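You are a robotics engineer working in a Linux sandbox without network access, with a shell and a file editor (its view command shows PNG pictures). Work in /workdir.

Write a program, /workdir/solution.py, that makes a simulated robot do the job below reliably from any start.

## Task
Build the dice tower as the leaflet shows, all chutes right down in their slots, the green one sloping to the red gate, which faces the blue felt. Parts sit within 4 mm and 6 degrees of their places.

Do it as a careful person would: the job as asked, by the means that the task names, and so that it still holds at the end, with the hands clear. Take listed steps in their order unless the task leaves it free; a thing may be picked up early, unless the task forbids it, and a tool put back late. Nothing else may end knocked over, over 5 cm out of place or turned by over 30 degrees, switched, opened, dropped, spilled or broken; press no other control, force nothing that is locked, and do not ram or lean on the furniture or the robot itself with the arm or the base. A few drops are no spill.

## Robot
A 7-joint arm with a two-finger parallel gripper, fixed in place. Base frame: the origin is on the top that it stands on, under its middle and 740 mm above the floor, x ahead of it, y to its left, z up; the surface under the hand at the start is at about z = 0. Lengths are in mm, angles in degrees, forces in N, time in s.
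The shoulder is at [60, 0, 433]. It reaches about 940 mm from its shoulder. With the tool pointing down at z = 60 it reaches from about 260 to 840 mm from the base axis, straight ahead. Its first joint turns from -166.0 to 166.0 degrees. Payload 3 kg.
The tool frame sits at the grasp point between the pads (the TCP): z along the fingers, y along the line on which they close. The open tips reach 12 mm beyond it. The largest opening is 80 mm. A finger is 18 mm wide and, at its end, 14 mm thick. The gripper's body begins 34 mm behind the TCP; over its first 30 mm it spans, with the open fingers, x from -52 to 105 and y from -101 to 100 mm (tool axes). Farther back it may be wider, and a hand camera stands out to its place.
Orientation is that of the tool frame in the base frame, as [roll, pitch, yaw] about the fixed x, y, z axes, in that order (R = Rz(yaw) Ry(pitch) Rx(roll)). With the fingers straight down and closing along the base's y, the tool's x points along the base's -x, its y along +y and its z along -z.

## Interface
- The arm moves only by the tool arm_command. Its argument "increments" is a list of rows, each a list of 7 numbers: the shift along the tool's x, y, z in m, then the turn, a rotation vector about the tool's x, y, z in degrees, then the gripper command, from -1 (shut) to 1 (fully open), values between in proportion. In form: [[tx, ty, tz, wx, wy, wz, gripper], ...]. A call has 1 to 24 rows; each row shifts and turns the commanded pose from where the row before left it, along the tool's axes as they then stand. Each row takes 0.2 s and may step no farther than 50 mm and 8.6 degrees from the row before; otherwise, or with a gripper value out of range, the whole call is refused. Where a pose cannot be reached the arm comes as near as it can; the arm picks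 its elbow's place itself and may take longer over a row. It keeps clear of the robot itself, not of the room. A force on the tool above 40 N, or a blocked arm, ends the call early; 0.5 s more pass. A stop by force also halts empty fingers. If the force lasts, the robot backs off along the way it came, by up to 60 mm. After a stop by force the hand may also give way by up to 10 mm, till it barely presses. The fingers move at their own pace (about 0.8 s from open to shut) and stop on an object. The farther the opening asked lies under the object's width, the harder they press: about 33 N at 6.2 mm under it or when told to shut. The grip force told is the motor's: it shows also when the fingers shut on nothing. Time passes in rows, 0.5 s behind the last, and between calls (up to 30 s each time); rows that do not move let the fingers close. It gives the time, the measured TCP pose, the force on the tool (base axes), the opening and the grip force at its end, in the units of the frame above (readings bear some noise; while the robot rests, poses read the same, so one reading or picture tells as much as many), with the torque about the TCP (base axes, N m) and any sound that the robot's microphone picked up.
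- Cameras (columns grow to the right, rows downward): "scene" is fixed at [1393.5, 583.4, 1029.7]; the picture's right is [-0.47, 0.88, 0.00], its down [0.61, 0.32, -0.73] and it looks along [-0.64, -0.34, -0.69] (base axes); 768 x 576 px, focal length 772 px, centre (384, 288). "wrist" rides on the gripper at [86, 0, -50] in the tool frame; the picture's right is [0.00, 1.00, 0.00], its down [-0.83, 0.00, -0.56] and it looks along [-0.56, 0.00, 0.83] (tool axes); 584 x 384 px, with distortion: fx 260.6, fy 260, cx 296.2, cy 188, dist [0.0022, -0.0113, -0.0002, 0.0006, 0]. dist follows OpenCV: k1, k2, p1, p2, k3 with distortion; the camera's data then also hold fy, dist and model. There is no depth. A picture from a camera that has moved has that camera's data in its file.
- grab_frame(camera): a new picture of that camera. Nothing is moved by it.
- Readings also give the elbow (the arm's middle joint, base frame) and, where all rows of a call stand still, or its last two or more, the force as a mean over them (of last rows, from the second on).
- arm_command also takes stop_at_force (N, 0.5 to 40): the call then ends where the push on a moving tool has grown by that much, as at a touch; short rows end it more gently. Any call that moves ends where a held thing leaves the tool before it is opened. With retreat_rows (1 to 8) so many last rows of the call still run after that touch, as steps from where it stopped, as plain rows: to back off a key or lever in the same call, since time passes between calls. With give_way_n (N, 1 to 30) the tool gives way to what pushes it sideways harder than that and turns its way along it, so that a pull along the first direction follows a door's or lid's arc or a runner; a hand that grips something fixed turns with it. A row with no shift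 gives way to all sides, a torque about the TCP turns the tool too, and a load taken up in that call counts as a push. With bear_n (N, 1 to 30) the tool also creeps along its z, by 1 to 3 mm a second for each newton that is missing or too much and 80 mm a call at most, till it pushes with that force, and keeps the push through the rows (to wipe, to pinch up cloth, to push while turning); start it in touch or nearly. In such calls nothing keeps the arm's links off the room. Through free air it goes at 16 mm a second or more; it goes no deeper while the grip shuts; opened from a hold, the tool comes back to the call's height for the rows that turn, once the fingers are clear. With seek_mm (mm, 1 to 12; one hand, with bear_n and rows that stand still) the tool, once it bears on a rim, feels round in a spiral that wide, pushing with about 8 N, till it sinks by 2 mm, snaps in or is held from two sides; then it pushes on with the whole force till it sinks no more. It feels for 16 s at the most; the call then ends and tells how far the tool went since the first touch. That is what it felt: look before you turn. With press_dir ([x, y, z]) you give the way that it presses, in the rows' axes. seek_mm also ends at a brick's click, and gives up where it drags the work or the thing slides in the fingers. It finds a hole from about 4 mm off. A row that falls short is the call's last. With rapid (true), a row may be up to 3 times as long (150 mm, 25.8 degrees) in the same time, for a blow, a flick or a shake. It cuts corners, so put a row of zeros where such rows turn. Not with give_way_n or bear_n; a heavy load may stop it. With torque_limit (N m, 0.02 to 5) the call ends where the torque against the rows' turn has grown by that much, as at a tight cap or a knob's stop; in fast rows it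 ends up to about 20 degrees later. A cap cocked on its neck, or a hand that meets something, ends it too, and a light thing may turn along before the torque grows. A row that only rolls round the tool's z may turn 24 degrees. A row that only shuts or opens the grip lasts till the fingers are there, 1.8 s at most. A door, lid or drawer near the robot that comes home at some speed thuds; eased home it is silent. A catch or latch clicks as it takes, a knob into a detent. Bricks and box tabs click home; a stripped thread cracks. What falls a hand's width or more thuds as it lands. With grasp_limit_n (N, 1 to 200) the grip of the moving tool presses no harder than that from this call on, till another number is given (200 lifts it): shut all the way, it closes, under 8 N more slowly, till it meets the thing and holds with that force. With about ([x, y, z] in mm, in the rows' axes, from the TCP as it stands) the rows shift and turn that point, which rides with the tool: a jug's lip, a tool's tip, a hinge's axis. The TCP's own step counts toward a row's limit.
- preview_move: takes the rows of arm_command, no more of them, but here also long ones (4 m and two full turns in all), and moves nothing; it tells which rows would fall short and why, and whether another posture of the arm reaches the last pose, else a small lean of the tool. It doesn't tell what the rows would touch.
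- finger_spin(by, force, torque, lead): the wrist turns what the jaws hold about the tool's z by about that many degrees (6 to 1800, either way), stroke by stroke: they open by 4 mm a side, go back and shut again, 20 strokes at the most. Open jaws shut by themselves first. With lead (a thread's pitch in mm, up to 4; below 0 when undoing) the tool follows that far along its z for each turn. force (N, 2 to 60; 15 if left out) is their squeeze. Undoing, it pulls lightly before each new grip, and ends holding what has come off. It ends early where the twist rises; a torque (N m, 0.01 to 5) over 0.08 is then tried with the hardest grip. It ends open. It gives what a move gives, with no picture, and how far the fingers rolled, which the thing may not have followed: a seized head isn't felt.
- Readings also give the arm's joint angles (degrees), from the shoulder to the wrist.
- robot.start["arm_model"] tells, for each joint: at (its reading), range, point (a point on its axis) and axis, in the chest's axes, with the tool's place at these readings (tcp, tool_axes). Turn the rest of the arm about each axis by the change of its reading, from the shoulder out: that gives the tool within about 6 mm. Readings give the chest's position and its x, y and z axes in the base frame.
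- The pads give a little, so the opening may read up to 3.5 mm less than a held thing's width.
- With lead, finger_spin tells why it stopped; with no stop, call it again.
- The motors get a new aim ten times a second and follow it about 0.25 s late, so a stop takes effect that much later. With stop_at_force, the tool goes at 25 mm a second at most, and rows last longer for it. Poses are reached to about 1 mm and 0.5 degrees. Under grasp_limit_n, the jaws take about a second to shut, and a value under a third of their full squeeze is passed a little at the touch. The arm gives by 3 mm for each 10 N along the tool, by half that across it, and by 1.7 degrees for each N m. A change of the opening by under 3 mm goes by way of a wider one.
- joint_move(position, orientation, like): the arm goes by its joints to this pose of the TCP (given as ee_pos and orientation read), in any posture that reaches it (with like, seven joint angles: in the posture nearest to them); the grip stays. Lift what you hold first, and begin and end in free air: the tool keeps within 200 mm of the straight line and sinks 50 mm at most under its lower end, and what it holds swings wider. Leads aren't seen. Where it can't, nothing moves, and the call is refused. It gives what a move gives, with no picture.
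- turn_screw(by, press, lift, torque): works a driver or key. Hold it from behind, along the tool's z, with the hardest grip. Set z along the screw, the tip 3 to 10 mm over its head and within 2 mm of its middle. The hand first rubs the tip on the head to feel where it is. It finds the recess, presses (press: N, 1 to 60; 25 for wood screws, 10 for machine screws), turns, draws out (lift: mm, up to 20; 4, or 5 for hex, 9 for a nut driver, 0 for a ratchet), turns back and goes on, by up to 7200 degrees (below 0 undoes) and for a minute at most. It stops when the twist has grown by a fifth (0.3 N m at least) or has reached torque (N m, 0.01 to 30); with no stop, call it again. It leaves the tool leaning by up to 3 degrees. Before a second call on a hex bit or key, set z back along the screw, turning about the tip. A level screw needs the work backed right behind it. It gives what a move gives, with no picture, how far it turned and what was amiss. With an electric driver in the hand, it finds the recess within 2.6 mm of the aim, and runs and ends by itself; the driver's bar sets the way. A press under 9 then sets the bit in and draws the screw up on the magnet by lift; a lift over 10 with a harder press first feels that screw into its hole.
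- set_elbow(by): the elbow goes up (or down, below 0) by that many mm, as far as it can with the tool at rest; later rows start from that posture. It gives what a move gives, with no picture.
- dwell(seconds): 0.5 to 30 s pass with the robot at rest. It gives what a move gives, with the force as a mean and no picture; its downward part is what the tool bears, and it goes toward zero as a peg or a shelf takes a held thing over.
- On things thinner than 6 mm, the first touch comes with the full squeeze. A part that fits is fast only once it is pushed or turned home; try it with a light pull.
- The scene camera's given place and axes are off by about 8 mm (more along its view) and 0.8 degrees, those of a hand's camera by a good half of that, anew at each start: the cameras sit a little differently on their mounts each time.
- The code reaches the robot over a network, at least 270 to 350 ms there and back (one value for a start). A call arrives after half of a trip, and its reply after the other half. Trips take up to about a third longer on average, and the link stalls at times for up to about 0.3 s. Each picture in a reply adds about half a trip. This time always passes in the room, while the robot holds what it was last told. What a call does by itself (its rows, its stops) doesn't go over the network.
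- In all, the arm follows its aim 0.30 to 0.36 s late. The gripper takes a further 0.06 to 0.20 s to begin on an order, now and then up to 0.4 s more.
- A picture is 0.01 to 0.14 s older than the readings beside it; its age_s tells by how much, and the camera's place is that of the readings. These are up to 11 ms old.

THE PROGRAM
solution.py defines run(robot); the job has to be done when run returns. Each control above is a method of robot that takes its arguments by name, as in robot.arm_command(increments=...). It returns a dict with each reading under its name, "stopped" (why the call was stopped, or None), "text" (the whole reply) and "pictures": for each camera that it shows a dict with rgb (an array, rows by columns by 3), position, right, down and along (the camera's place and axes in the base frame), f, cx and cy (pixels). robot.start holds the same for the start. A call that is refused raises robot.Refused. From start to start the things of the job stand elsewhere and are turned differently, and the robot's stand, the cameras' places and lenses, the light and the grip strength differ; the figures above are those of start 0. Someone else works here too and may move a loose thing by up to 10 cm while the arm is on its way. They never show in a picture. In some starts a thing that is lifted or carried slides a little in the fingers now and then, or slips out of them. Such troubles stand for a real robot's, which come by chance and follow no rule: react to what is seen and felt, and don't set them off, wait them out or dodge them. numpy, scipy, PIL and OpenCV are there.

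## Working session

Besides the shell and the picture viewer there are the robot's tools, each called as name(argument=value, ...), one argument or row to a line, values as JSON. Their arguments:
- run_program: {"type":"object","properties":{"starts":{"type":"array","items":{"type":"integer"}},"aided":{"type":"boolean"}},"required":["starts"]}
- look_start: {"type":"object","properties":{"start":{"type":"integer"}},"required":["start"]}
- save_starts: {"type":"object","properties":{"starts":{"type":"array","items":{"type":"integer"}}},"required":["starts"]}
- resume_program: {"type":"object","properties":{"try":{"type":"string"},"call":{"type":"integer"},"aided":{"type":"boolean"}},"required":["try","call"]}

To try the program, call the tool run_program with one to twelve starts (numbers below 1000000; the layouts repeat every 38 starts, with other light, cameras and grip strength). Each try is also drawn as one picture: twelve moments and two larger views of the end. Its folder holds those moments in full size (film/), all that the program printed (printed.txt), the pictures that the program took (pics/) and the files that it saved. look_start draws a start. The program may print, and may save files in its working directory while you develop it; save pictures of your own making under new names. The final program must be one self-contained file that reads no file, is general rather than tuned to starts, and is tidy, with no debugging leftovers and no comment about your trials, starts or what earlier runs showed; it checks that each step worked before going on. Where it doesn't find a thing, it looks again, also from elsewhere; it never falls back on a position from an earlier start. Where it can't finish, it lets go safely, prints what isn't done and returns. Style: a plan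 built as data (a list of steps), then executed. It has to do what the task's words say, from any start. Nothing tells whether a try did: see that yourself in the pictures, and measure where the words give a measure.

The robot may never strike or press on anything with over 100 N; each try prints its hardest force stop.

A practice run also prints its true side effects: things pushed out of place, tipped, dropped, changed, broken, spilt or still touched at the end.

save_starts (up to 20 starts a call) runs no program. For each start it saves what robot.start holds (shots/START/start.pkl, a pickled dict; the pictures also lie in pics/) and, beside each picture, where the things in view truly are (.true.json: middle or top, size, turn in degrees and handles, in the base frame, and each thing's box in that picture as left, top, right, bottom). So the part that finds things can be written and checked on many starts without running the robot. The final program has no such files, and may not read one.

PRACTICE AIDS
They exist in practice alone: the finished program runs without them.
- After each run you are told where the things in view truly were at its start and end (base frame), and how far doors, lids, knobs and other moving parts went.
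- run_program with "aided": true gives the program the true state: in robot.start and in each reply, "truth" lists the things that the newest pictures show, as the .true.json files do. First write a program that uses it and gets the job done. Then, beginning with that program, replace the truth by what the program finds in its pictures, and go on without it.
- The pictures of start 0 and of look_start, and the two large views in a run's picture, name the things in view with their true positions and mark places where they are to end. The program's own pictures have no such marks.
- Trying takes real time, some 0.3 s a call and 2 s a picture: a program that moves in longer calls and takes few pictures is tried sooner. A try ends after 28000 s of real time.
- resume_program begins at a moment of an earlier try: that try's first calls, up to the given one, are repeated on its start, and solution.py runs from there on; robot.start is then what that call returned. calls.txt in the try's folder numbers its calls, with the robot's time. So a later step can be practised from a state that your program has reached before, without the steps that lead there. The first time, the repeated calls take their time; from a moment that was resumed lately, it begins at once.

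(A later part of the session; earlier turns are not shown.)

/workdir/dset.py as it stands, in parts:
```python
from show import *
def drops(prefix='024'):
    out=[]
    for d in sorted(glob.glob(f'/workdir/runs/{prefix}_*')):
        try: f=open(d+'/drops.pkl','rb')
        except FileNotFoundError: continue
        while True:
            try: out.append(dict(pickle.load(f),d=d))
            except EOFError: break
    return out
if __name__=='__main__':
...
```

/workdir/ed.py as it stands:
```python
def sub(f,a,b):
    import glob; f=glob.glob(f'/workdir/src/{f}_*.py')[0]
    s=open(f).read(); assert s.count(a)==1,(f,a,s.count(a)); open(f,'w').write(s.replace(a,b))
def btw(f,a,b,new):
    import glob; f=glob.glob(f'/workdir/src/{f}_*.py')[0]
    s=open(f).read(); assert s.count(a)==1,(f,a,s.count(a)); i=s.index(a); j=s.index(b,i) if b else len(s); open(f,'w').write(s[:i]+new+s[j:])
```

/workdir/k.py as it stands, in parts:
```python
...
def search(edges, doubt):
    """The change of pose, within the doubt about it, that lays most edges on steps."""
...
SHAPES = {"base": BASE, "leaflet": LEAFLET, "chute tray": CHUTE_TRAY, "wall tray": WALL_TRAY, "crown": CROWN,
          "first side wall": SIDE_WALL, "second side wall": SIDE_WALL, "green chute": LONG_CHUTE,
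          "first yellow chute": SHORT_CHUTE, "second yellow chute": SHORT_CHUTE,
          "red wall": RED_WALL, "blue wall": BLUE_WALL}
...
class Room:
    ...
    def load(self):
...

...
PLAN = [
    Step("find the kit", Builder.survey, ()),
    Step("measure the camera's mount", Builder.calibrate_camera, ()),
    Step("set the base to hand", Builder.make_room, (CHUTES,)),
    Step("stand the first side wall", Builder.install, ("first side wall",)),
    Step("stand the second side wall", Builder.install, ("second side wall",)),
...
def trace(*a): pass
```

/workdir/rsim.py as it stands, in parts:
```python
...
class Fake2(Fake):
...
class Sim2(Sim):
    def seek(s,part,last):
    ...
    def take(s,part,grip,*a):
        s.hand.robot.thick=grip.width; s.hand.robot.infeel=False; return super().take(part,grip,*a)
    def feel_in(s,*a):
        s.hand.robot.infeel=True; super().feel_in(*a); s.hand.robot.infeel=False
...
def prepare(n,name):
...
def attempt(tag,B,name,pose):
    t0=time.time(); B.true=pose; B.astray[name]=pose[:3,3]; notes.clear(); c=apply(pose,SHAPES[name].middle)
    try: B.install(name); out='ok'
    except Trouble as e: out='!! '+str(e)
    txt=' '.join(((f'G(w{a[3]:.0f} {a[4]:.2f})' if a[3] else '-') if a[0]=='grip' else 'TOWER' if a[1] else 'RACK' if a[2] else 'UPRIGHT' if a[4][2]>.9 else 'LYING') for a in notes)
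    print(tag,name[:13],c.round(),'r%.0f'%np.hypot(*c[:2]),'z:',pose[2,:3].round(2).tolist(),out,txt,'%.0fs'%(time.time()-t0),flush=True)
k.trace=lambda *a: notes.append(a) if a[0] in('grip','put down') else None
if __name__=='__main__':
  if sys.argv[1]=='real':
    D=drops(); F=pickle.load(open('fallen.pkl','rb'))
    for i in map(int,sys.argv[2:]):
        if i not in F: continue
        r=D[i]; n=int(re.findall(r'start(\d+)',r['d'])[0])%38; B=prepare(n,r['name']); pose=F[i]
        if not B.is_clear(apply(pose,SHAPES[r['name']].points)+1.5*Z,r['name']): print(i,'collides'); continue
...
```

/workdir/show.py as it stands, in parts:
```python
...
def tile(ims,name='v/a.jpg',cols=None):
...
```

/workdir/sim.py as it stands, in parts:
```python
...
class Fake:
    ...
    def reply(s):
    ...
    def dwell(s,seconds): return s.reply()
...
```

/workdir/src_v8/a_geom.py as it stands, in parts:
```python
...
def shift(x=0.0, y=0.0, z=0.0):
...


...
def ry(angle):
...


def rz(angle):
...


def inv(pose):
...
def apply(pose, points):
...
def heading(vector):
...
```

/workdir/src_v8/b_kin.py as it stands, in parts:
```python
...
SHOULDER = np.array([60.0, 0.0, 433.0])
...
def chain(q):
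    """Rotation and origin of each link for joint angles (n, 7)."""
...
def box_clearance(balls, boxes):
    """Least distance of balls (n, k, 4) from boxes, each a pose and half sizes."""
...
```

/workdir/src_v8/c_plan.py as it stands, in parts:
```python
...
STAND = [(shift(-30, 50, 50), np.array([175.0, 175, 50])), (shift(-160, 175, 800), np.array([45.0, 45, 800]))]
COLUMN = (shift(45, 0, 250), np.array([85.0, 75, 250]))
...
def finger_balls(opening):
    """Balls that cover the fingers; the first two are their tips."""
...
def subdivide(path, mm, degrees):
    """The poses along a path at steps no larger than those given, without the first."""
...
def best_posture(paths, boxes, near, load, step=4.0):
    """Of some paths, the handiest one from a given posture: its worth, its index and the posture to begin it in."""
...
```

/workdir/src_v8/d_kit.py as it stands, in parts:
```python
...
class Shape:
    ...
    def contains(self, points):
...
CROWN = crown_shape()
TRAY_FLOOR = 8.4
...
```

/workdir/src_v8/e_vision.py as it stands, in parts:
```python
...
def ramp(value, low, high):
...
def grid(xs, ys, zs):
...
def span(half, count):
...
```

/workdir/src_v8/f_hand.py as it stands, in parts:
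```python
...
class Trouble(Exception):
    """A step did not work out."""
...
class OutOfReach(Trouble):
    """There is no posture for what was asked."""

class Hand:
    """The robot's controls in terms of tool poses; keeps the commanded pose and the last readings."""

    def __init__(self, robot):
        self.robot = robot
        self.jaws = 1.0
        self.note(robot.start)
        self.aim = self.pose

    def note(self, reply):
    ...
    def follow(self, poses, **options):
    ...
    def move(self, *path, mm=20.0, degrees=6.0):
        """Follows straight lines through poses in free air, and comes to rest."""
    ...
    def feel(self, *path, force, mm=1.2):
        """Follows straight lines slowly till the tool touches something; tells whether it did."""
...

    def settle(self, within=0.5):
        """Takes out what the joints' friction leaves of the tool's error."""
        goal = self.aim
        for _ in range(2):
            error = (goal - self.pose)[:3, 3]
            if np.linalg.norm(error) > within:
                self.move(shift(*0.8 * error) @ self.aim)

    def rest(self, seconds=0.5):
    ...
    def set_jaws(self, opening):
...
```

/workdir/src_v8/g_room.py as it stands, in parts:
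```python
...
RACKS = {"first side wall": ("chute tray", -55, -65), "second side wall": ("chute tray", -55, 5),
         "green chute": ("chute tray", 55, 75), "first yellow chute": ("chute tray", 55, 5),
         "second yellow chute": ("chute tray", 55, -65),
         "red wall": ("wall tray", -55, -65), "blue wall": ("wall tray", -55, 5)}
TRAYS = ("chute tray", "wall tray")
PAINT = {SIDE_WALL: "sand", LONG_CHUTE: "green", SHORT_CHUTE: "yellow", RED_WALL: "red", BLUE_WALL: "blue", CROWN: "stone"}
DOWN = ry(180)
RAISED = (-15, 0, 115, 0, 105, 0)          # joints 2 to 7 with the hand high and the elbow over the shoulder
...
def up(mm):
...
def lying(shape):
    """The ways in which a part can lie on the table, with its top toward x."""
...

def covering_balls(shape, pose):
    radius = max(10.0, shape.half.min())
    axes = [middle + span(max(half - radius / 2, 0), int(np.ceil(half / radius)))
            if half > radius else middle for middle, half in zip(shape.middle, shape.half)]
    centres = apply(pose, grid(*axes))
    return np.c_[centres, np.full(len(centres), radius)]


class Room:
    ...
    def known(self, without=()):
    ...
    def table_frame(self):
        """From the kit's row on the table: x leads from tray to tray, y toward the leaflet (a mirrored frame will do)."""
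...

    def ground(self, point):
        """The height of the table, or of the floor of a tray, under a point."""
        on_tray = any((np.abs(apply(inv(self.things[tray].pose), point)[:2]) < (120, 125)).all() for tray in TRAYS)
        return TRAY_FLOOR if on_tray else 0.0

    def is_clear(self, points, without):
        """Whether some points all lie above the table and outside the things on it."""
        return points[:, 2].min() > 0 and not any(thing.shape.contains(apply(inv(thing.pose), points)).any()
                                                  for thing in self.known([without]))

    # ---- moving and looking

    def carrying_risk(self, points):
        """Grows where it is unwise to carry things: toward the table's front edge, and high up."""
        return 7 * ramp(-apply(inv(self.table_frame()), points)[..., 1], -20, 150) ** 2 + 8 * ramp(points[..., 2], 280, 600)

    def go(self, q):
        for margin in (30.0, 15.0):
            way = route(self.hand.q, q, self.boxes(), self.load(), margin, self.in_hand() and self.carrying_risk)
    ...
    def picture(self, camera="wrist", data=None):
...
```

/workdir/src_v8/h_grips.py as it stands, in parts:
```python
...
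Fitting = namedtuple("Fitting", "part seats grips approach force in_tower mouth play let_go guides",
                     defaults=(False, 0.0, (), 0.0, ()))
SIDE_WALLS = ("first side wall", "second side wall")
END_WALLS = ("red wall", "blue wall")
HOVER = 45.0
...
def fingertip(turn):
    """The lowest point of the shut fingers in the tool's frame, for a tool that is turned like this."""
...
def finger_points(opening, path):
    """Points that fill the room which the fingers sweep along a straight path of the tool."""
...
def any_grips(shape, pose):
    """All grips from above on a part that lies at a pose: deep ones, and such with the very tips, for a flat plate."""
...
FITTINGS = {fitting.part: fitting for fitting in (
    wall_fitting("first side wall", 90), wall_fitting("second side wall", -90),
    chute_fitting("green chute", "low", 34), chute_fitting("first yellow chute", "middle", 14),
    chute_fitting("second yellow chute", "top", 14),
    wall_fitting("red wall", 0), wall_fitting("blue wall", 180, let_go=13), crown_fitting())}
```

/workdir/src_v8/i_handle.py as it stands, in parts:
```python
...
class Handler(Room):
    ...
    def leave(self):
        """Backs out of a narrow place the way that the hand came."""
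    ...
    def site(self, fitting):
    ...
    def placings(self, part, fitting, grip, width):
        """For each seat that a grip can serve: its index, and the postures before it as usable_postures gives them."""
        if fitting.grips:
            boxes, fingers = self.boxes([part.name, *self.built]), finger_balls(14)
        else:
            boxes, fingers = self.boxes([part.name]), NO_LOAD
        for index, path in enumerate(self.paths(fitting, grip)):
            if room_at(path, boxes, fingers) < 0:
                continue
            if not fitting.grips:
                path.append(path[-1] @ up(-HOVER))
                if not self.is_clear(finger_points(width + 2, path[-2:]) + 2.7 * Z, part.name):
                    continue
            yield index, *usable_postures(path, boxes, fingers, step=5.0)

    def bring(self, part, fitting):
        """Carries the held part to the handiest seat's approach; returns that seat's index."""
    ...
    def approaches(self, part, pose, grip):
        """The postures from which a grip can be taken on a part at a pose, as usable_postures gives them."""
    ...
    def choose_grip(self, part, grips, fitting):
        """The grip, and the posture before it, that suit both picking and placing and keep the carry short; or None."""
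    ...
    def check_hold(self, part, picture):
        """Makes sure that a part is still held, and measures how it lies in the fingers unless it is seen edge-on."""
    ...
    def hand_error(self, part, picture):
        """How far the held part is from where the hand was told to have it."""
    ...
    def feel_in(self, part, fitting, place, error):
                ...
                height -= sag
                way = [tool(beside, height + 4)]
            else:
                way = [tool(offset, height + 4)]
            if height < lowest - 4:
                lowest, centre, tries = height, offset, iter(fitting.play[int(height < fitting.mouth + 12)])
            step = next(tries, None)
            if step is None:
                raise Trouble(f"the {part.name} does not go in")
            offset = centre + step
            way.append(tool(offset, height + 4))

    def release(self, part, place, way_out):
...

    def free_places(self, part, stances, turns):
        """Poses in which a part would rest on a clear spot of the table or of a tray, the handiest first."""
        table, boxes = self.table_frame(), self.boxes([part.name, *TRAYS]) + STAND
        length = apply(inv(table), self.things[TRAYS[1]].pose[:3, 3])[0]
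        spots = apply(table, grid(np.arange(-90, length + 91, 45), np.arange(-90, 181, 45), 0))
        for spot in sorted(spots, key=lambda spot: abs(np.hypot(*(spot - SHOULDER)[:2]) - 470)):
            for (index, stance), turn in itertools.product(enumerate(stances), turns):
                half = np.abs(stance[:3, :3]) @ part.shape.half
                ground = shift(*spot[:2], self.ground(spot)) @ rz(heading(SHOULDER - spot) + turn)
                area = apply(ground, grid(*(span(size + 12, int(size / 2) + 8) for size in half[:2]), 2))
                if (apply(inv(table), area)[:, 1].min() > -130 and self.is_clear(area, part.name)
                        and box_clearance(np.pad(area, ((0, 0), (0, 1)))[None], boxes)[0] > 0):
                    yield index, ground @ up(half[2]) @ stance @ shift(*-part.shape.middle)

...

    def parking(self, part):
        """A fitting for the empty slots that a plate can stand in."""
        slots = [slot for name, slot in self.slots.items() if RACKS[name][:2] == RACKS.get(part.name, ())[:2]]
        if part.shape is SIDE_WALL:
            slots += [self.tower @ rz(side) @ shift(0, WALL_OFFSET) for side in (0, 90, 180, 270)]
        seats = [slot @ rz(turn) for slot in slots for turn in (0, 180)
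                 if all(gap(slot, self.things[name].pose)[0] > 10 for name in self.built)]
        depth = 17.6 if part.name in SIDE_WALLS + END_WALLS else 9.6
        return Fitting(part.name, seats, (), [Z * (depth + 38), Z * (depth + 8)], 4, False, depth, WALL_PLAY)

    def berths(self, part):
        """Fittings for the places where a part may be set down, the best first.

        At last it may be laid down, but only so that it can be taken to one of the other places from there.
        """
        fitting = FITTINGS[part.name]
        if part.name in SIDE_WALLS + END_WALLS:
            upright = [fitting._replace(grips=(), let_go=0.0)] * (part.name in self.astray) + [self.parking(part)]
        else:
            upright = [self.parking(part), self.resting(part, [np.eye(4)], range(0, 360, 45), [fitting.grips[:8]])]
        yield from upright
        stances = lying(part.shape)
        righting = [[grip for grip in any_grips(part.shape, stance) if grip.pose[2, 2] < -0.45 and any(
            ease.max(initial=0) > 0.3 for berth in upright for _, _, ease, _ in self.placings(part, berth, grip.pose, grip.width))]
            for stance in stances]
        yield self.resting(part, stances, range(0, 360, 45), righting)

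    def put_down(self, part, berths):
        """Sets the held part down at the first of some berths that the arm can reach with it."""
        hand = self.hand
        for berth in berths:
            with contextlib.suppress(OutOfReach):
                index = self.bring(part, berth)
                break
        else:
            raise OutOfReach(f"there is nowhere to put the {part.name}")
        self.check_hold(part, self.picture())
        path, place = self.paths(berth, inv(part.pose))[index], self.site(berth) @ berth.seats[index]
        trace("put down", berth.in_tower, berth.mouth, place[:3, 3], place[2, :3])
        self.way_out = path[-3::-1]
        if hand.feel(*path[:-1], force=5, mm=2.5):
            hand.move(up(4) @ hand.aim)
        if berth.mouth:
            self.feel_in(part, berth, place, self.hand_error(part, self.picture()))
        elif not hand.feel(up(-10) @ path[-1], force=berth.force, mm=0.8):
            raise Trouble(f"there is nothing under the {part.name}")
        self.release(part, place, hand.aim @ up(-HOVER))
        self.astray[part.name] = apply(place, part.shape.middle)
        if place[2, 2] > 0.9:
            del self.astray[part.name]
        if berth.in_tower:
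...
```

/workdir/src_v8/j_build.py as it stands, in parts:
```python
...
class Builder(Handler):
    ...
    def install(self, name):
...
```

```bash
cd /workdir && cat > e14.py <<'EOF'
from ed import *
sub('f','''class Hand:''','''class Catch(Trouble):
    """A part does not slide into its slot."""


class Hand:''')
sub('f','''    def settle(self''','''    def wipe(self, offset, force):
        """Shifts the tool sideways while it bears down on what is under it."""
        self.follow(subdivide([self.aim, shift(*offset) @ self.aim], 4, 1), bear_n=force, press_dir=(-self.aim[2, :3]).tolist())
        self.aim = self.pose

    def settle(self''')
btw('g','    def ground(self','    # ---- moving and looking','''    def solid(self, points, without):
        """Which of some points lie in the table or in a thing on it."""
        return np.any([points[:, 2] <= 0] + [thing.shape.contains(apply(inv(thing.pose), points))
                                             for thing in self.known(without)], 0)

    def is_clear(self, points, without):
        return not self.solid(points, [without]).any()

    def ground(self, point):
        """The height of the table under a point, or of the tray, rack or base that stands there."""
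        heights = np.array([TRAY_FLOOR, 10, 12, 18, 26, 27.5])
        return heights[self.solid(point * [1, 1, 0] + np.outer(heights - 0.2, Z), [*RACKS, "crown"])].max(initial=0)

''')
sub('g','''def covering_balls(''','''def stances_of(shape):
    """All the ways in which a part is likely to come to rest."""
    return lying(shape) + [np.eye(4), DOWN] * (shape is CROWN)


def covering_balls(''')
sub('g','''TRAYS = ("chute tray", "wall tray")
''','''TRAYS = ("chute tray", "wall tray")
RACK_TOPS = (("chute tray", -55, -30), ("chute tray", 55, 40), ("chute tray", 55, -30), ("wall tray", -55, -30))
''')
sub('i','''                if not self.is_clear(finger_points(width + 2, path[-2:]) + 2.7 * Z, part.name):
''','''                if not all(self.is_clear(finger_points(width + 2, leg) + 2.7 * Z, part.name) for leg in zip(path, path[1:])):
''')
sub('i','''raise Trouble(f"the {part.name} does not go in")''','''raise Catch(f"the {part.name} does not go in")''')
btw('i','    def free_places(','    def parking(','''    def laid(self, part, spot, yaw, stance, margin):
        """The pose of a part that rests with its middle over a spot, and points just over the ground under and round it."""
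        half = np.abs(stance[:3, :3]) @ part.shape.half
        ground = shift(*spot[:2], self.ground(spot)) @ rz(yaw)
        area = apply(ground, grid(*(span(size + margin, int(size / 2) + 8) for size in half[:2]), 2))
        return ground @ up(half[2]) @ stance @ shift(*-part.shape.middle), area

    def free_places(self, part, stances):
        """Poses in which a part would rest on a clear and level spot, the handiest first; each with its stance's index."""
        table, boxes = self.table_frame(), self.boxes([part.name, *TRAYS]) + STAND
        length = apply(inv(table), self.things[TRAYS[1]].pose[:3, 3])[0]
        spots = [apply(self.things[tray].pose, (x, y, 0)) for tray, x, y in RACK_TOPS]
        spots += list(apply(table, grid(np.arange(-90, length + 91, 45), np.arange(-90, 181, 45), 0)))
        for spot in sorted(spots, key=lambda spot: abs(np.hypot(*(spot - SHOULDER)[:2]) - 470)):
            if any(self.ground(beside) != self.ground(spot) for beside in spot + grid((-15, 15), (-15, 15), 0)):
                continue
            for (index, stance), turn in itertools.product(enumerate(stances), range(0, 360, 45)):
                pose, area = self.laid(part, spot, heading(SHOULDER - spot) + turn, stance, 12)
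                if (apply(inv(table), area)[:, 1].min() > -130 and self.is_clear(area, part.name)
                        and box_clearance(np.pad(area, ((0, 0), (0, 1)))[None], boxes)[0] > 0):
                    yield index, pose

    def resting(self, part, stances, next_grips=None):
        """A fitting for free places; given a list of next grips for each stance, those where one is easy to take."""
        seats = (pose for index, pose in self.free_places(part, stances) if next_grips is None
                 or any(self.approaches(part, pose, grip)[1].max(initial=0) > 0.4 for grip in next_grips[index]))
        return Fitting(part.name, list(itertools.islice(seats, 40)), (), [Z * HOVER, Z * 14], 3)

''')
btw('i','    def berths(',None,'''    def berths(self, part):
        """Fittings for the places where a part may be set down, the best first.

        If it cannot be stood up, it is laid down so that it can be from there; at last it is laid down anyhow.
        """
        fitting, upright = FITTINGS[part.name], [self.parking(part)]
        if part.name not in SIDE_WALLS + END_WALLS:
            upright.append(self.resting(part, [np.eye(4)], [fitting.grips[:8]]))
        elif part.name in self.astray:
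            upright.append(fitting._replace(grips=(), let_go=0.0))
        yield from upright
        righting = [[grip for grip in any_grips(part.shape, stance) if grip.pose[2, 2] < -0.45 and any(
            ease.max(initial=0) > 0.3 for berth in upright for _, _, ease, _ in self.placings(part, berth, grip.pose, grip.width))]
            for stance in lying(part.shape)]
        yield self.resting(part, lying(part.shape), righting)
        yield self.resting(part, stances_of(part.shape))

    def set_down(self, part, berth):
        """Sets the held part down at the handiest seat of a berth."""
        hand = self.hand
        index = self.bring(part, berth)
        self.check_hold(part, self.picture())
        path, place = self.paths(berth, inv(part.pose))[index], self.site(berth) @ berth.seats[index]
        trace("put down", berth.in_tower, berth.mouth, place[:3, 3], place[2, :3])
        self.way_out = path[-3::-1]
        if hand.feel(*path[:-1], force=5, mm=2.5):
            hand.move(up(4) @ hand.aim)
        if berth.mouth:
            self.feel_in(part, berth, place, self.hand_error(part, self.picture()))
        elif not hand.feel(up(-10) @ path[-1], force=berth.force, mm=0.8):
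            raise Trouble(f"there is nothing under the {part.name}")
        self.release(part, place, hand.aim @ up(-HOVER))
        self.astray[part.name] = apply(place, part.shape.middle)
        if place[2, 2] > 0.9:
            del self.astray[part.name]
        if berth.in_tower:
            self.built.append(part.name)

    def put_down(self, part, berths):
        """Sets the held part down at the first of some berths where that works."""
        for berth in berths:
            with contextlib.suppress(OutOfReach, Catch):
                self.set_down(part, berth)
            self.leave()
            if not part.held:
                return
        raise OutOfReach(f"there is nowhere to put the {part.name}")

    # ---- getting back a part that is astray

    def drags(self, part):
        """The spots to which a part's middle could slide, each with a measure of how handy the part would lie there."""
        stance = max(stances_of(part.shape), key=lambda stance: stance[2, :3] @ part.pose[2, :3])
        yaw, boxes = heading((part.pose @ inv(stance))[:3, 0]), self.boxes([part.name]) + [COLUMN]

        def is_free(pose):
            points = apply(pose, part.shape.points) + 2 * Z
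            return self.is_clear(points, part.name) and box_clearance(np.pad(points, ((0, 0), (0, 1)))[None], STAND)[0] > 0

        for turn in range(0, 360, 15):
            pose = part.pose
            for length in range(10, 161, 10):
                pose = shift(*10 * rz(turn)[:3, 0]) @ pose
                if not is_free(pose):
                    break
                flat, area = self.laid(part, apply(pose, part.shape.middle), yaw, stance, 22)
                pose = flat if is_free(flat) else pose
                spot = apply(pose, part.shape.middle)
                headroom = box_clearance(np.r_[spot[:2], 170, 0][None, None], boxes)[0]
                yield (0.3 * ramp(headroom, 0, 140) - 2 * self.solid(area, [part.name]).mean() - self.carrying_risk(spot) / 10
                       - 0.5 * ramp(abs(np.hypot(*(spot - SHOULDER)[:2]) - 470), 80, 400) - length / 1200), spot

    def drag(self, part):
        """Draws a part that cannot be gripped to a handier spot, with the shut fingertips pressing on its middle."""
        hand, middle = self.hand, apply(part.pose, part.shape.middle)
        rise = up(apply(part.pose, part.shape.points)[:, 2].max() - middle[2] + 30)
        best = sorted(self.drags(part), key=lambda option: -option[0])[:30:3]
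        for (_, spot), tilt in itertools.product(best, (0, 20, 38, 52)):
            turns = [rz(yaw) @ ry(side * tilt) @ DOWN for yaw in range(0, 360, 20) for side in (1, -1)[:1 + bool(tilt)]]
            ends = [[shift(*point) @ turn @ shift(*-fingertip(turn)) for point in (middle, spot)] for turn in turns]
            paths = [[rise @ start, start, end, rise @ end] for start, end in ends]
            _, index, q = best_posture(paths, self.boxes([part.name]), hand.q, finger_balls(0)[4:], 8.0)
            if q is not None:
                break
        else:
            raise OutOfReach(f"there is no grip on the {part.name} as it lies")
        trace("drag", middle, spot - middle, tilt)
        hand.set_jaws(0)
        self.go(q)
        self.way_out = paths[index][:1]
        if hand.feel(up(-20) @ paths[index][1], force=3, mm=2):
            hand.wipe((spot - middle) * [1, 1, 0], force=5)
            part.pose, self.way_out = shift(*spot - middle) @ part.pose, [rise @ hand.aim]
        self.leave()

    def rescue(self, part):
        """Finds a part that is astray and handles it once, so that it stands ready or is a step nearer to that."""
        berths, fitting = self.berths(part), FITTINGS[part.name]
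        if not part.held:
            pictures = self.seek(part, self.astray[part.name])
            if part.pose[2, 2] > np.cos(np.radians(2.5)) and self.choose_grip(part, fitting.grips, fitting):
                del self.astray[part.name]
                return
            grips = [grip for grip in any_grips(part.shape, part.pose) if len(self.approaches(part, part.pose, grip)[0])]
            for berth in berths if grips else ():
                choice = self.choose_grip(part, grips, berth)
                if choice:
                    break
            else:
                self.drag(part)
                return
            berths = itertools.chain([berth], berths)
            self.take(part, *choice, pictures)
        self.put_down(part, berths)
''')
EOF
python3 e14.py && python3 dev.py && python3 - <<'EOF'
s=open('/workdir/rsim.py').read()
s=s.replace("    def feel_in(s,*a):","""    def drag(s,part):
        s.hand.robot.thick=0; f=s.hand.feel; s.hand.feel=lambda *a,**kw: (s.hand.move(up(20)@a[0]),True)[1]
        try: super().drag(part)
        finally: del s.hand.feel
        st=max(stances_of(part.shape),key=lambda st:st[2,:3]@part.pose[2,:3]); flat,_=s.laid(part,apply(part.pose,part.shape.middle),heading((part.pose@inv(st))[:3,0]),st,0)
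        if s.is_clear(apply(flat,part.shape.points)+2*Z,part.name): part.pose=flat
    def feel_in(s,*a):""")
s=s.replace("""    try: B.install(name); out='ok'
    except Trouble as e: out='!! '+str(e)""","""    for _ in range(2):
        try: B.install(name); out='ok'; break
        except Trouble as e:
            out='!! '+str(e)
            if 'stood up' not in out: break""")
s=s.replace("if a[0]=='grip' else","if a[0]=='grip' else f'DRAG{np.linalg.norm(a[2][:2]):.0f}/{a[3]}' if a[0]=='drag' else").replace("('grip','put down')","('grip','put down','drag')")
open('/workdir/rsim.py','w').write(s)
EOF
(timeout 570 python3 rsim.py flat 13 14 29 45 54 70 94 118 > o1.txt 2>&1 &) ; timeout 570 python3 rsim.py real 2 7 12 17 19 33 > o2.txt 2>&1; cat o1.txt o2.txt
```

```text
13 L13 red wall [227. 385.  28.] r447 z: [-0.0, 1.0, 0.0] !! no free way for the arm G(w66 0.24) 32s
14 L14 blue wall [210. 380.  28.] r434 z: [-0.0, 1.0, 0.0] ok G(w66 0.31) RACK G(w5 0.48) 24s
29 L29 red wall [755. 218.  28.] r785 z: [-0.0, -1.0, 0.0] ok DRAG30/0 - G(w66 0.00) TOWER 20s
45 L7 red wall [ 373. -405.    2.] r551 z: [-0.0, 1.0, 0.0] ok DRAG10/0 G(w66 0.20) RACK G(w5 0.52) 13s
54 L16 blue wall [675. 397.  28.] r783 z: [-0.0, -1.0, 0.0] ok - G(w66 0.21) TOWER 19s
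70 L32 blue wall [586. 323.  14.] r669 z: [-0.0, -1.0, 0.0] ok G(w66 0.40) RACK G(w5 0.55) 19s
94 L18 blue wall [608. 301.   2.] r678 z: [-0.0, 1.0, 0.0] ok DRAG60/0 DRAG60/0 - G(w66 0.20) TOWER 23s
2 L35 second yellow [149. 236.   2.] r279 z: [0.01, 1.0, -0.01] !! there is no grip on the second yellow chute as it lies  5s
7 L36 red wall [751. 172.  13.] r771 z: [0.36, 0.93, 0.0] ok DRAG160/0 - G(w66 0.12) TOWER 25s
12 L37 red wall [754. 158.  10.] r771 z: [-0.24, -0.97, 0.01] ok DRAG70/0 - G(w66 0.25) TOWER 19s
17 L0 blue wall [638. 160.  22.] r658 z: [-0.46, 0.89, -0.06] ok DRAG60/52 G(w66 0.03) RACK G(w5 0.52) 18s
19 L0 second yellow [541.  60.  25.] r544 z: [-0.32, -0.94, -0.14] ok DRAG10/0 - - G(w42 0.38) LYING G(w74 0.03) RACK G(w5 0.44) 69s
33 L2 second yellow [429. 148.  21.] r454 z: [0.49, -0.87, -0.03] !! there is no grip on the second yellow chute as it lies  19s
```

```bash
cd /workdir && cat > multi.py <<'EOF'
"""multi.py run:step:pic ... : dev build that resumes at whichever of these moments it is started; part of the step counts as astray"""
import sys,glob,base64,pickle,os,re,numpy as np
src=''.join(open(f).read() for f in sorted(glob.glob('/workdir/src/[a-z]_*.py')))
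open('/workdir/k.py','w').write(src+'\ndef trace(*a): pass\n')
from k import *
cks=[]
for spec in sys.argv[1:]:
    run,step,pic=spec.split(':'); d=glob.glob(f'/workdir/runs/{run}*')[0]
    ck=pickle.load(open(f'{d}/ck{step}.pkl','rb')); x=pickle.load(open(f'{d}/p{int(pic):03d}.pkl','rb'))
    ck['calls']=int(re.search(r'\[(\d+)\] pic %s '%pic,open(d+'/trace.txt').read())[1]); ck['pics']=int(pic); ck['aim']=x['pose']; ck['jaws']=-1. if x['opening']<13 else x['opening']/40-1
    name=PLAN[int(step)].arguments[0]
    if name in ck['d']['racked']: ck['d']['slots'][name]=ck['things'][name]['pose']; ck['d']['racked'].discard(name)
    for n,(pose,held) in x['things'].items(): ck['things'][n].update(pose=pose,held=held)
    p=x['things'][name][0]
    ck['d']['astray'][name]=x['pose'][:3,3] if p is None or x['things'][name][1] else apply(p,SHAPES[name].middle)
    cks.append(ck); print('resume',d.split('/')[-1],'call',ck['calls'],name)
tail=open('/workdir/dev_tail.py').read()+f'''
_ALL=pickle.loads(base64.b64decode({base64.b64encode(pickle.dumps(cks))!r})); _PATCH=''; _DROP=0
_run1=run
def run(robot):
    global _RESUME,_LAST
    at=np.array(robot.start['ee_pos'] if 'ee_pos' in robot.start else robot.dwell(seconds=.5)['ee_pos'])
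    _RESUME=min(_ALL,key=lambda c:np.linalg.norm(c['aim'][:3,3]-at)); _LAST=_RESUME['step']+{int(os.environ.get('MORE',0))}
    _run1(robot)
'''
open('/workdir/solution.py','w').write(src+tail); compile(src+tail,'s','exec')
EOF
python3 multi.py 027_start107:4:29 027_start105:8:47 027_start101:7:55 027_start104:10:84 027_start102:11:92 027_start111:11:75
```

```text
resume 027_start107 call 119 second side wall
resume 027_start105 call 218 second yellow chute
resume 027_start101 call 248 first yellow chute
resume 027_start104 call 410 blue wall
resume 027_start102 call 424 crown
resume 027_start111 call 343 crown
```

resume_program(
  try="027_start107",
  call=119,
  aided=true,
)

```text
start 107: the program ran to its end; ended at 622 s after 144 calls; force stops 0; side effects: none; picture: runs/031_start107/film.png
truly, at the start (base frame, mm): tower base middle [481.0, 261.0, 14.0], turned -122.0 degrees; long chute middle [694.0, 199.0, 42.0], turned -173.0 degrees; short chute middle [685.0, 269.0, 29.0], turned -173.0 degrees; short chute middle [677.0, 338.0, 29.0], turned -173.0 degrees; slotted side wall middle [786.0, 352.0, 95.0], turned -173.0 degrees; slotted side wall middle [795.0, 283.0, 95.0], turned 7.0 degrees; blue end wall middle [129.0, 268.0, 95.0], turned 169.0 degrees; red gate wall middle [143.0, 336.0, 95.0], turned 169.0 degrees; tower crown middle [21.0, 314.0, 23.0], turned -179.0 degrees; tower chute tray middle [739.0, 281.0, 13.0], turned -173.0 degrees; dice tower leaflet middle [432.0, -39.0, 133.0], turned 178.0 degrees
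truly, at the end (base frame, mm): tower base middle [481.0, 262.0, 14.0], turned -109.0 degrees; long chute middle [695.0, 200.0, 42.0], turned -173.0 degrees; short chute middle [686.0, 269.0, 29.0], turned -173.0 degrees; short chute middle [678.0, 339.0, 29.0], turned -173.0 degrees; slotted side wall middle [528.0, 304.0, 96.0], turned -109.0 degrees; slotted side wall middle [470.0, 323.0, 96.0], turned -109.0 degrees; blue end wall middle [129.0, 268.0, 95.0], turned 169.0 degrees; red gate wall middle [143.0, 336.0, 95.0], turned 169.0 degrees; tower crown middle [21.0, 314.0, 23.0], turned -179.0 degrees; tower chute tray middle [740.0, 281.0, 13.0], turned -173.0 degrees; dice tower leaflet middle [432.0, -39.0, 133.0], turned 178.0 degrees
Trying to stand the second side wall: the second side wall cannot be stood up.
The dice tower is built.
```

```bash
cd /workdir; grep -v "  fit\|  hop\|pic " runs/031_start107/trace.txt | cut -c1-200; head -c 1500 runs/031_start107/stops.txt
```

```text
[119] ==== step 4 stand the second side wall t None cpu 1.40
[128] seek second side wall 0.63 [651.02 372.07  21.21]
[128] inspect 0.33 [653.16 366.86  17.5 ] [ 0.09 -0.98 -0.17]
[134] seek second side wall 0.94 [597.32 302.71  14.83]
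[145] seek second side wall 0.97 [596.88 303.12  15.68]
[145] inspect 0.83 [596.49 302.49  13.17] [ 0.25  0.97 -0.04]
[145] drag [596.49 302.49  13.17] [14.14 14.14  0.  ] 20
[150] STOP arm_command stopped in row 21: the force on the tool changed by as much  [0.30 0.30 0.30] [0.02 -0.02 -0.02]
[164] seek second side wall 0.94 [605.84 314.81  17.82]
[164] inspect 0.81 [606.82 313.21  15.74] [ 0.32  0.95 -0.05]
[164] drag [606.82 313.21  15.74] [-25.88 -96.59 -13.39] 20
[170] STOP arm_command stopped in row 24: the force on the tool changed by as much  [-0.30 0.40 0.00] [0.01 0.00 0.04]
[186] seek second side wall 0.93 [582.53 234.78   4.34]
[186] inspect 0.82 [581.46 233.04   2.21] [-0.02  1.    0.02]
[186] drag [581.46 233.04   2.21] [   0.   -100.      0.14] 0
[191] STOP arm_command stopped in row 19: the force on the tool changed by as much  [-0.80 0.30 0.60] [0.01 -0.02 0.00]
[194] TROUBLE Trouble('the second side wall cannot be stood up')
[194] NOTE recover False
[195] ==== step 4 stand the second side wall t 463.30 cpu 83.64
[204] seek second side wall 0.96 [582.33 148.5    4.84]
[204] inspect 0.89 [582.26 147.12   2.4 ] [-0.01  1.    0.01]
[204] grip second side wall [  0.    10.92 140.39 -58.11 -58.11 -75.73] 56.00 0.09 [  9.99  41.63  -0.47 121.44  44.29  21.42  55.  ]
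[213] closed 54.40
[214] in hand [ 0.42  0.33  0.62  0.44  0.11 -0.02]
[217]   TRUTH held slotted side wall err(tool) [-0.73  0.42  0.17] tilt 90 est 89.66 yaw 2.00 est 2.65
[222]   TRUTH held slotted side wall err(tool) [-0.32 -0.    0.65] tilt 0 est 0.25 yaw -172.00 est -172.46
[222] put down False 17.60 [794.2  283.59   8.4 ] [-0.  0.  1.]
[224]   TRUTH held slotted side wall err(tool) [-0.71  0.05  0.67] tilt 0 est 0.36 yaw -172.00 est -172.59
[226] STOP arm_command stopped in row 4: the force on the tool changed by as much a [0.10 -0.80 0.50] [0.01 0.05 0.02]
[226] feel True [0. 0.] -0.42 [-1.21  0.06 -0.42 -0.32 -0.12 -0.09]
[232] grip second side wall [  0.   0. 150.   0.  -0. 180.] 5 0.50 [23.49 62.27 -4.72 54.25  4.66 63.64 11.  ]
[242] closed 4.50
[243] in hand [-0.16  0.08 -0.28  0.25  0.05 -0.24]
[246]   TRUTH held slotted side wall err(tool) [-0.06  0.83  0.69] tilt 0 est 0.12 yaw -173.00 est -172.61
[251]   TRUTH held slotted side wall err(tool) [-0.23 -0.59  0.23] tilt 0 est 0.14 yaw -108.00 est -108.46
[255]   TRUTH held slotted side wall err(tool) [ 0.07 -0.01  0.35] tilt 0 est 0.13 yaw -108.00 est -108.48
[256] STOP arm_command stopped in row 24: the force on the tool changed by as much  [0.40 0.10 1.10] [0.06 0.00 0.01]
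[256] feel True [0. 0.] 0.88 [-0.91  1.07  0.88 -0.1  -0.05  0.15]
[261] STOP arm_command stopped in row 9: the force on the tool changed by as much a [0.50 -0.50 -0.50] [-0.02 -0.02 0.01]
[261] press 0 1.40
time: 329.8
ee_pos: [593.1, 300.3, 31.9]
orientation: [179.9, -19.9, -140.0]
ft_force: [0.3, 0.3, 0.3]
wrist_torque: [0.02, -0.02, -0.02]
grip_width: 0.0
gripper_force: 31.2
joint angles: [31.5, 58.8, -1.5, 86.7, -2.2, 54.1, -7.9]
elbow: [329.4, 162.9, 527.7]
joints allow a turn about the tool's z of: [150.0, -220.0]
chest position: [0.1, 0.2, 433.0]
chest axes: [[1.0, 0.0, 0.0], [0.0, 1.0, 0.0], [0.0, 0.0, 1.0]]
stopped in row 21: the force on the tool changed by as much as was asked; the commanded pose now lies on the row's line, as far along as the tool got

time: 392.6
ee_pos: [605.4, 316.8, 33.4]
orientation: [179.9, -19.9, 120.1]
ft_force: [-0.3, 0.4, 0.0]
wrist_torque: [0.01, 0.0, 0.04]
grip_width: 0.0
gripper_force: 30.7
joint angles: [11.7, 56.6, 16.3, 98.9, 12.7, 29.1, 69.8]
elbow: [355.4, 87.2, 543.2]
joints allow a turn about the tool's z of: [70.0, -320.0]
chest position: [0.1, 0.2, 433.0]
chest axes: [[1.0, 0.0, 0.0], [0.0, 1.0, 0.0], [0.0, 0.0, 1.0]]
stopped in row 24: the force on the tool changed by as much as was asked; the commanded pose now lies on the row's line, as far along as the tool got

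time: 452.8
ee_pos: [582.0, 233.3, 17.3]
orientation: [180.0, -0.1, 180.0]
ft_force: [-0.8, 0.3, 0.6]
wrist_torque: [0.01, -0.02, 0.0]
grip_width: 0.0
gripper_force: 31.2
joint angles: [6.2, 52.8, 14.4, 111.1, -34.5, 20.4, 47.9]
elbow: [352.0, 54.5, 560.0]
joints allow a turn about the tool's z of: [130.0, -270.0]
chest position: [0.1, 0.2, 433.0]
chest axes: [[1.0, 
```

resume_program(
  try="027_start105",
  call=218,
  aided=true,
)

```text
start 105: the program ran to its end; ended at 766 s after 108 calls; force stops 1, the hardest at 40 N; side effects: none; picture: runs/032_start105/film.png
truly, at the start (base frame, mm): tower base middle [533.0, 64.0, 14.0], turned -112.0 degrees; long chute middle [308.0, -65.0, 42.0], turned 38.0 degrees; short chute middle [351.0, -120.0, 29.0], turned 38.0 degrees; short chute middle [394.0, -175.0, 29.0], turned 38.0 degrees; slotted side wall middle [307.0, -243.0, 95.0], turned 38.0 degrees; slotted side wall middle [264.0, -188.0, 95.0], turned -142.0 degrees; blue end wall middle [721.0, 291.0, 95.0], turned 36.0 degrees; red gate wall middle [762.0, 234.0, 95.0], turned 36.0 degrees; tower crown middle [773.0, 396.0, 23.0], turned 177.0 degrees; dice tower leaflet middle [325.0, 306.0, 133.0], turned 36.0 degrees
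truly, at the end (base frame, mm): tower base middle [533.0, 64.0, 14.0], turned -112.0 degrees; long chute middle [555.0, 115.0, 58.0], turned -22.0 degrees; short chute middle [551.0, 104.0, 114.0], turned -22.0 degrees; short chute middle [559.0, 124.0, 155.0], turned -22.0 degrees; slotted side wall middle [583.0, 103.0, 96.0], turned -112.0 degrees; slotted side wall middle [526.0, 126.0, 96.0], turned -112.0 degrees; blue end wall middle [721.0, 291.0, 95.0], turned 36.0 degrees; red gate wall middle [762.0, 234.0, 95.0], turned 36.0 degrees; tower crown middle [773.0, 396.0, 23.0], turned 177.0 degrees; tower wall tray middle [769.0, 319.0, 13.0], turned 36.0 degrees; dice tower leaflet middle [325.0, 306.0, 133.0], turned 36.0 degrees
The dice tower is built.
```

```bash
cd /workdir; grep -v "  fit\|  hop\|pic " runs/032_start105/trace.txt | cut -c1-200; grep -B14 -A2 "40 N\|too large\|above" runs/032_start105/stops.txt | head -60
```

```text
[218] ==== step 8 slide in the top chute t None cpu 1.60
[230] seek second yellow chute 0.97 [600.95 -18.6    6.32]
[230] inspect 0.82 [601.81 -18.46   2.55] [-0.01  1.    0.  ]
[230] grip second yellow chute None None -inf None
[230] grip second yellow chute None None -inf None
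[230] grip second yellow chute [  0.03   9.    20.5    0.   127.28 127.28] 41.90 0.41 [-16.21  43.21  10.84 121.7  -27.06  16.91  55.  ]
[240] STOP arm_command stopped in row 1: the force on the tool passed its limit at  [1.10 -1.00 0.30] [-0.10 0.03 0.02]
[240] closed 42.70
[241] in hand [-0.95  0.35  1.11 -0.12  0.01 -0.09]
[244]   TRUTH held short chute err(tool) [-0.97  0.94  0.7 ] tilt 90 est 89.96 yaw 143.00 est 142.78
[248]   TRUTH held short chute err(tool) [0.7  0.83 0.03] tilt 90 est 89.94 yaw 108.00 est 108.46
[248] put down False 0.00 [ 355.03 -164.34   20.35] [-0.  1.  0.]
[250] STOP arm_command stopped in row 17: the force on the tool changed by as much  [0.00 -0.70 0.20] [-0.01 0.01 -0.01]
[261] seek second yellow chute 0.95 [ 374.11 -158.11   24.07]
[261] inspect 0.77 [ 374.09 -157.35   22.28] [ 0.01 -1.   -0.  ]
[261] grip second yellow chute [ -0.   -11.45  25.05  29.36 -29.36  86.48] 74.00 0.34 [  4.94  45.47 -15.35 120.97 -13.95  62.8  -17.  ]
[271] closed 73.00
[272] in hand [-1.28 -0.25 -0.21  0.45 -0.04  0.22]
[275]   TRUTH held short chute err(tool) [ 0.63  0.28 -0.36] tilt 90 est 90.10 yaw 108.00 est -71.64
[279]   TRUTH held short chute err(tool) [ 1.29 -0.69 -1.39] tilt 0 est 0.09 yaw -142.00 est 37.87
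[279] put down False 9.60 [ 394.21 -176.78    8.4 ] [-0.  0.  1.]
[281]   TRUTH held short chute err(tool) [-0.55 -0.36  0.19] tilt 0 est 0.15 yaw -142.00 est 37.81
[282] STOP arm_command stopped in row 10: the force on the tool changed by as much  [-0.10 0.40 -0.20] [0.02 0.01 -0.01]
[282] feel True [0. 0.] 10.20 [ 1.01 -0.33 10.2   0.15  0.02 -0.2 ]
[284] STOP arm_command stopped in row 15: the force on the tool changed by as much  [0.60 0.00 2.00] [-0.01 0.02 -0.07]
[284] ledge 1.70
[285] STOP arm_command stopped in row 16: the force on the tool changed by as much  [-0.90 0.60 0.60] [0.04 0.01 0.02]
[285] feel True [-1.2  0. ] 9.40 [-0.51 -1.29  9.4   0.15  0.02 -0.2 ]
[286] STOP arm_command stopped in row 13: the force on the tool changed by as much  [-0.50 0.40 0.70] [0.01 -0.02 0.03]
[286] feel True [1.2 0. ] 9.40 [ 1.47 -1.19  9.4   0.15  0.02 -0.2 ]
[287] STOP arm_command stopped in row 14: the force on the tool changed by as much  [-0.50 -0.60 0.90] [0.00 0.03 -0.02]
[287] feel True [-2.4  0. ] 9.50 [-1.81 -1.17  9.5   0.15  0.02 -0.2 ]
[288] STOP arm_command stopped in row 14: the force on the tool changed by as much  [-0.40 0.30 0.70] [0.03 0.00 0.01]
[288] feel True [2.4 0. ] 8.72 [ 3.11 -0.15  8.72  0.25  0.02 -0.1 ]
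[289] STOP arm_command stopped in row 13: the force on the tool changed by as much  [0.50 0.20 0.70] [-0.02 0.02 -0.01]
[289] feel True [ 0.  -1.2] 9.50 [ 1.31 -2.71  9.5   0.15  0.02 -0.2 ]
[290] STOP arm_command stopped in row 21: the force on the tool changed by as much  [1.20 0.30 1.10] [0.03 -0.03 -0.02]
[290] feel True [0.  1.2] 0.20 [ 0.75  0.28  0.2   0.15 -0.06 -0.17]
[296] grip second yellow chute [ 0.  0. 28.  0. -0.  0.] 5 0.47 [-25.18  27.68   0.93 153.91  15.14  -1.63 -77.  ]
[304] closed 4.50
[305] in hand [-0.79 -0.42  0.15  0.1   0.04  0.24]
[308]   TRUTH held short chute err(tool) [-0.35 -0.44  0.62] tilt 0 est 0.12 yaw -142.00 est 37.76
[313]   TRUTH held short chute err(tool) [1.57 0.11 0.05] tilt 45 est 45.10 yaw -23.00 est 157.35
[313] wall first side wall [ 0.28 30.62  0.06] [  0.33  31.49 149.25]
[313] wall second side wall [  0.9  -31.12   0.12] [  0.93 -30.94 148.88]
[317]   TRUTH held short chute err(tool) [1.6  0.03 0.56] tilt 45 est 45.09 yaw -23.00 est 157.36
[317] wall first side wall [-0.16 30.59 -0.15] [ -0.15  31.54 149.25]
[317] wall second side wall [  0.38 -31.14   0.13] [  0.42 -30.96 148.9 ]
[319] STOP arm_command stopped in row 24: the force on the tool changed by as much  [-0.40 0.50 1.30] [0.01 -0.05 0.02]
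[319] feel True [0. 0.] -1.32 [-1.45  0.61 -1.32  0.   -0.08 -0.12]
[324] STOP arm_command stopped in row 10: the force on the tool changed by as much  [0.20 0.20 0.60] [-0.02 -0.01 -0.02]
[324] press 0 -1.40
time: 538.8
ee_pos: [602.1, -18.4, 12.4]
orientation: [179.9, -0.2, 142.7]
ft_force: [1.1, -1.0, 0.3]
mean force: [-3.46, 1.75, 7.33]
wrist_torque: [-0.1, 0.03, 0.02]
grip_width: 42.7
gripper_force: 0.1
joint angles: [-14.0, 50.0, 8.4, 117.5, -26.1, 14.2, 54.2]
elbow: [351.7, -58.5, 573.8]
joints allow a turn about the tool's z of: [120.0, -290.0]
chest position: [-0.1, 0.1, 433.2]
chest axes: [[1.0, 0.0, 0.0], [0.0, 1.0, 0.0], [0.0, 0.0, 1.0]]
stops so far: 1, the hardest at 40 N
stopped in row 1: the force on the tool passed its limit at 40 N (the readings are from after the stop); the commanded pose is now the measured one

time: 561.2
ee_pos: [374.4, -156.3, 32.9]
orientation: [179.9, 0.2, 108.5]
ft_force: [0.0, -0.7, 0.2]
wrist_torque: [-0.01, 0.01, -0.01]
grip_width: 39.7
gripper_force: 42.2
joint angles: [-24.7, 37.9, -4.2, 153.6, -12.2, -11.9, 55.5]
elbow: [290.9, -115.0, 631.5]
joints allow a turn about the tool's z of: [160.0, -340.0]
chest position: [-0.1, 0.1, 433.2]
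chest axes: [[1.0, 0.0, 0.0], [0.0, 1.0, 0.0], [0.0, 0.0, 1.0]]
stops so far: 1, the hardest at 40 N
stopped in row 17: the force on the tool changed by as much as was asked; the commanded pose now lies on the row's line, as far along as the tool got

time: 654.9
ee_pos: [401.8, -185.3, 43.4]
orientation: [179.9, 37.6, -52.3]
ft_force: [-0.1, 0.4, -0.2]
wrist_torque: [0.02, 0.01, -0.01]
grip_width: 73.0
gripper_force: 41.5
joint angles: [-49.0, 42.6, 14.3, 125.9, 0.8, 48.7, -163.7]
elbow: [252.5, -194.5, 611.4]
joints allow a turn about the tool's z of: [320.0, -80.0]
chest position: [-0.1, 0.1, 433.2]
chest axes: [[1.0, 0.0, 0.0], [0.0, 1.0, 0.0], [0.0, 0.0, 1.0]]
stops so far: 1, the hardest at 40 N
stopped in row 10: the force on the tool changed by as much as was asked; the commanded pose now lies on the row's line, as far along as the tool got

time: 661.4
ee_pos: [407.4, -192.1, 44.5]
orientation: [179.9, 37.6, -52.3]
ft_force: [0.6, 0.0, 2.0]
wrist_torque: [-0.01, 0.02, -0.07]
grip_width: 73.0
gripper_force: 40.9
joint angles: [-49.2, 43.2, 14.3, 124.2, 0.4, 50.0, -163.6]
elbow: [256.1, -195.8, 610.3]
joints allow a turn about the tool's z of: [320.0, -80.0]
chest position: [-0.1, 0.1, 433.2]
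chest axes: [[1.0, 0.0, 0.0], [0.0, 1.0, 0.0], [0.0, 0.0, 1.0]]
stops so far: 1, the hardest at 40 N
stopped in row 15: the force on the tool changed by as much as was asked; the commanded pose now lies on the row's line, as far along as the tool got
```

```bash
cd /workdir && cat > t_st.py <<'EOF'
"""offline rescue from a recorded state: run:step:pic"""
from rsim import *
import glob
def load(spec):
    run,step,pic=spec.split(':'); d=glob.glob(f'/workdir/runs/{run}*')[0]; n=int(re.findall(r'start(\d+)',d)[0])%38
    ck=pickle.load(open(f'{d}/ck{step}.pkl','rb')); x=pickle.load(open(f'{d}/p{int(pic)+1:03d}.pkl','rb'))
    R_=Fake2(n); R_.q=x['q']; R_.start=dict(R_.start); R_.thick=5; R_.infeel=False; R_.walls=[]
    B=Sim2(R_); R_.B=B; B.hand.note(R_.reply()); B.hand.aim=B.hand.pose
    B.__dict__.update(ck['d']); name=PLAN[int(step)].arguments[0]
    if name in B.racked: B.slots[name]=ck['things'][name]['pose']; B.racked.discard(name)
    for m,(pose,held) in x['things'].items(): B.things[m].pose=pose
    return B,name,B.things[name].pose
if __name__=='__main__':
  for spec in sys.argv[1:]:
    B,name,pose=load(spec); attempt(spec,B,name,pose)
EOF
(timeout 570 python3 t_st.py 027_start107:4:29 027_start105:8:47 027_start101:7:55  > o1.txt 2>&1 &) ; timeout 570 python3 t_st.py 027_start104:10:84 027_start102:11:92 027_start111:11:75 > o2.txt 2>&1; sleep 20; cat o1.txt o2.txt
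```

```text
027_start107:4:29 second side w [742. 373.  26.] r830 z: [0.14, -0.97, 0.2] ok DRAG70/38 DRAG60/38 - - G(w56 0.32) LYING G(w56 0.20) RACK G(w5 0.44) 75s
027_start105:8:47 second yellow [533.  14.  11.] r533 z: [0.0, -1.0, -0.02] !! there is no grip on the second yellow chute as it lies  4s
027_start101:7:55 first yellow  [805. 399.  28.] r898 z: [0.0, 1.0, -0.01] ok DRAG150/38 G(w74 0.38) RACK G(w5 0.45) 31s
027_start104:10:84 blue wall [ 69. 608.  30.] r612 z: [-0.69, -0.72, 0.07] !! the blue wall cannot be stood up DRAG30/20 DRAG10/0 DRAG10/0 DRAG10/0 DRAG10/0 DRAG10/0 66s
027_start102:11:92 crown [563. 334.  23.] r655 z: [0.11, 0.08, -0.99] ok - - G(w11 0.29) LYING - G(w11 0.21) UPRIGHT G(w11 0.50) 105s
027_start111:11:75 crown [397. 817.  23.] r909 z: [-0.0, 0.0, 1.0] !! there is no grip on the crown as it lies - 14s
```

```bash
cd /workdir && cat > t_d2.py <<'EOF'
from t_st import *
np.set_printoptions(precision=2,suppress=True,linewidth=200)
def real(i):
    D=drops(); F=pickle.load(open('fallen.pkl','rb')); r=D[i]; n=int(re.findall(r'start(\d+)',r['d'])[0])%38
    return prepare(n,r['name']),r['name'],F[i]
def plan(B,name,ax,extra=()):
    im=np.full((600,600,3),255,np.uint8); c=apply(B.things[name].pose,SHAPES[name].middle)
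    f=lambda P:(np.c_[300+(P[:,0]-c[0])*1.2,300-(P[:,1]-c[1])*1.2]).astype(int)
    for t in B.known():
        for u in f(apply(t.pose,t.shape.points)): cv2.circle(im,tuple(u.tolist()),1,(0,0,255) if t.name==name else (90,90,90),-1)
    for p,h in STAND+[COLUMN]: cv2.polylines(im,[f(apply(p,np.array([[1,1,0],[1,-1,0],[-1,-1,0],[-1,1,0]])*h))],True,(200,0,0))
    if len(extra):
        v=np.array([e[0] for e in extra])
        for (val,sp) in extra: cv2.circle(im,tuple(f(sp[None])[0].tolist()),3,(0,int(255*ramp(val,v.max()-.5,v.max())),0),-1)
    cv2.putText(im,ax,(5,20),0,.6,(0,0,0)); return im
if __name__=='__main__':
  ims=[]
  for spec in sys.argv[1:]:
    B,name,pose=load(spec) if ':' in spec else real(int(spec)); part=B.things[name]; part.pose=pose; B.astray[name]=pose[:3,3]
    d=sorted(B.drags(part),key=lambda o:-o[0]); m=apply(pose,part.shape.middle)
    print(spec,len(d),[(round(v,2),(s-m).round().tolist()) for v,s in d[:5]])
    ims.append(plan(B,name,spec,d))
  import show; show.tile(ims,cols=3)
EOF
python3 t_d2.py 027_start105:8:47 027_start104:10:84 027_start111:11:75 2 33 17
```

```text
027_start105:8:47 0 []
027_start104:10:84 45 [(np.float64(-0.17), [-15.0, 26.0, 0.0]), (np.float64(-0.18), [-17.0, 10.0, 0.0]), (np.float64(-0.19), [-14.0, 14.0, 0.0]), (np.float64(-0.19), [-13.0, 48.0, 0.0]), (np.float64(-0.2), [-10.0, 17.0, 0.0])]
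027_start111:11:75 87 [(np.float64(-0.22), [-87.0, -23.0, 1.0]), (np.float64(-0.22), [-97.0, -26.0, 1.0]), (np.float64(-0.22), [-77.0, -21.0, 1.0]), (np.float64(-0.22), [-106.0, -28.0, 1.0]), (np.float64(-0.22), [-116.0, -31.0, 1.0])]
2 0 []
33 128 [(np.float64(0.08), [-25.0, 43.0, -19.0]), (np.float64(0.08), [-30.0, 52.0, -19.0]), (np.float64(0.07), [-35.0, 35.0, -19.0]), (np.float64(0.07), [-42.0, 42.0, -19.0]), (np.float64(0.07), [-16.0, 58.0, -19.0])]
17 87 [(np.float64(-0.29), [16.0, -58.0, -20.0]), (np.float64(-0.3), [18.0, -68.0, -20.0]), (np.float64(-0.32), [13.0, -48.0, -20.0]), (np.float64(-0.34), [0.0, -90.0, -20.0]), (np.float64(-0.34), [21.0, -77.0, -20.0])]
```

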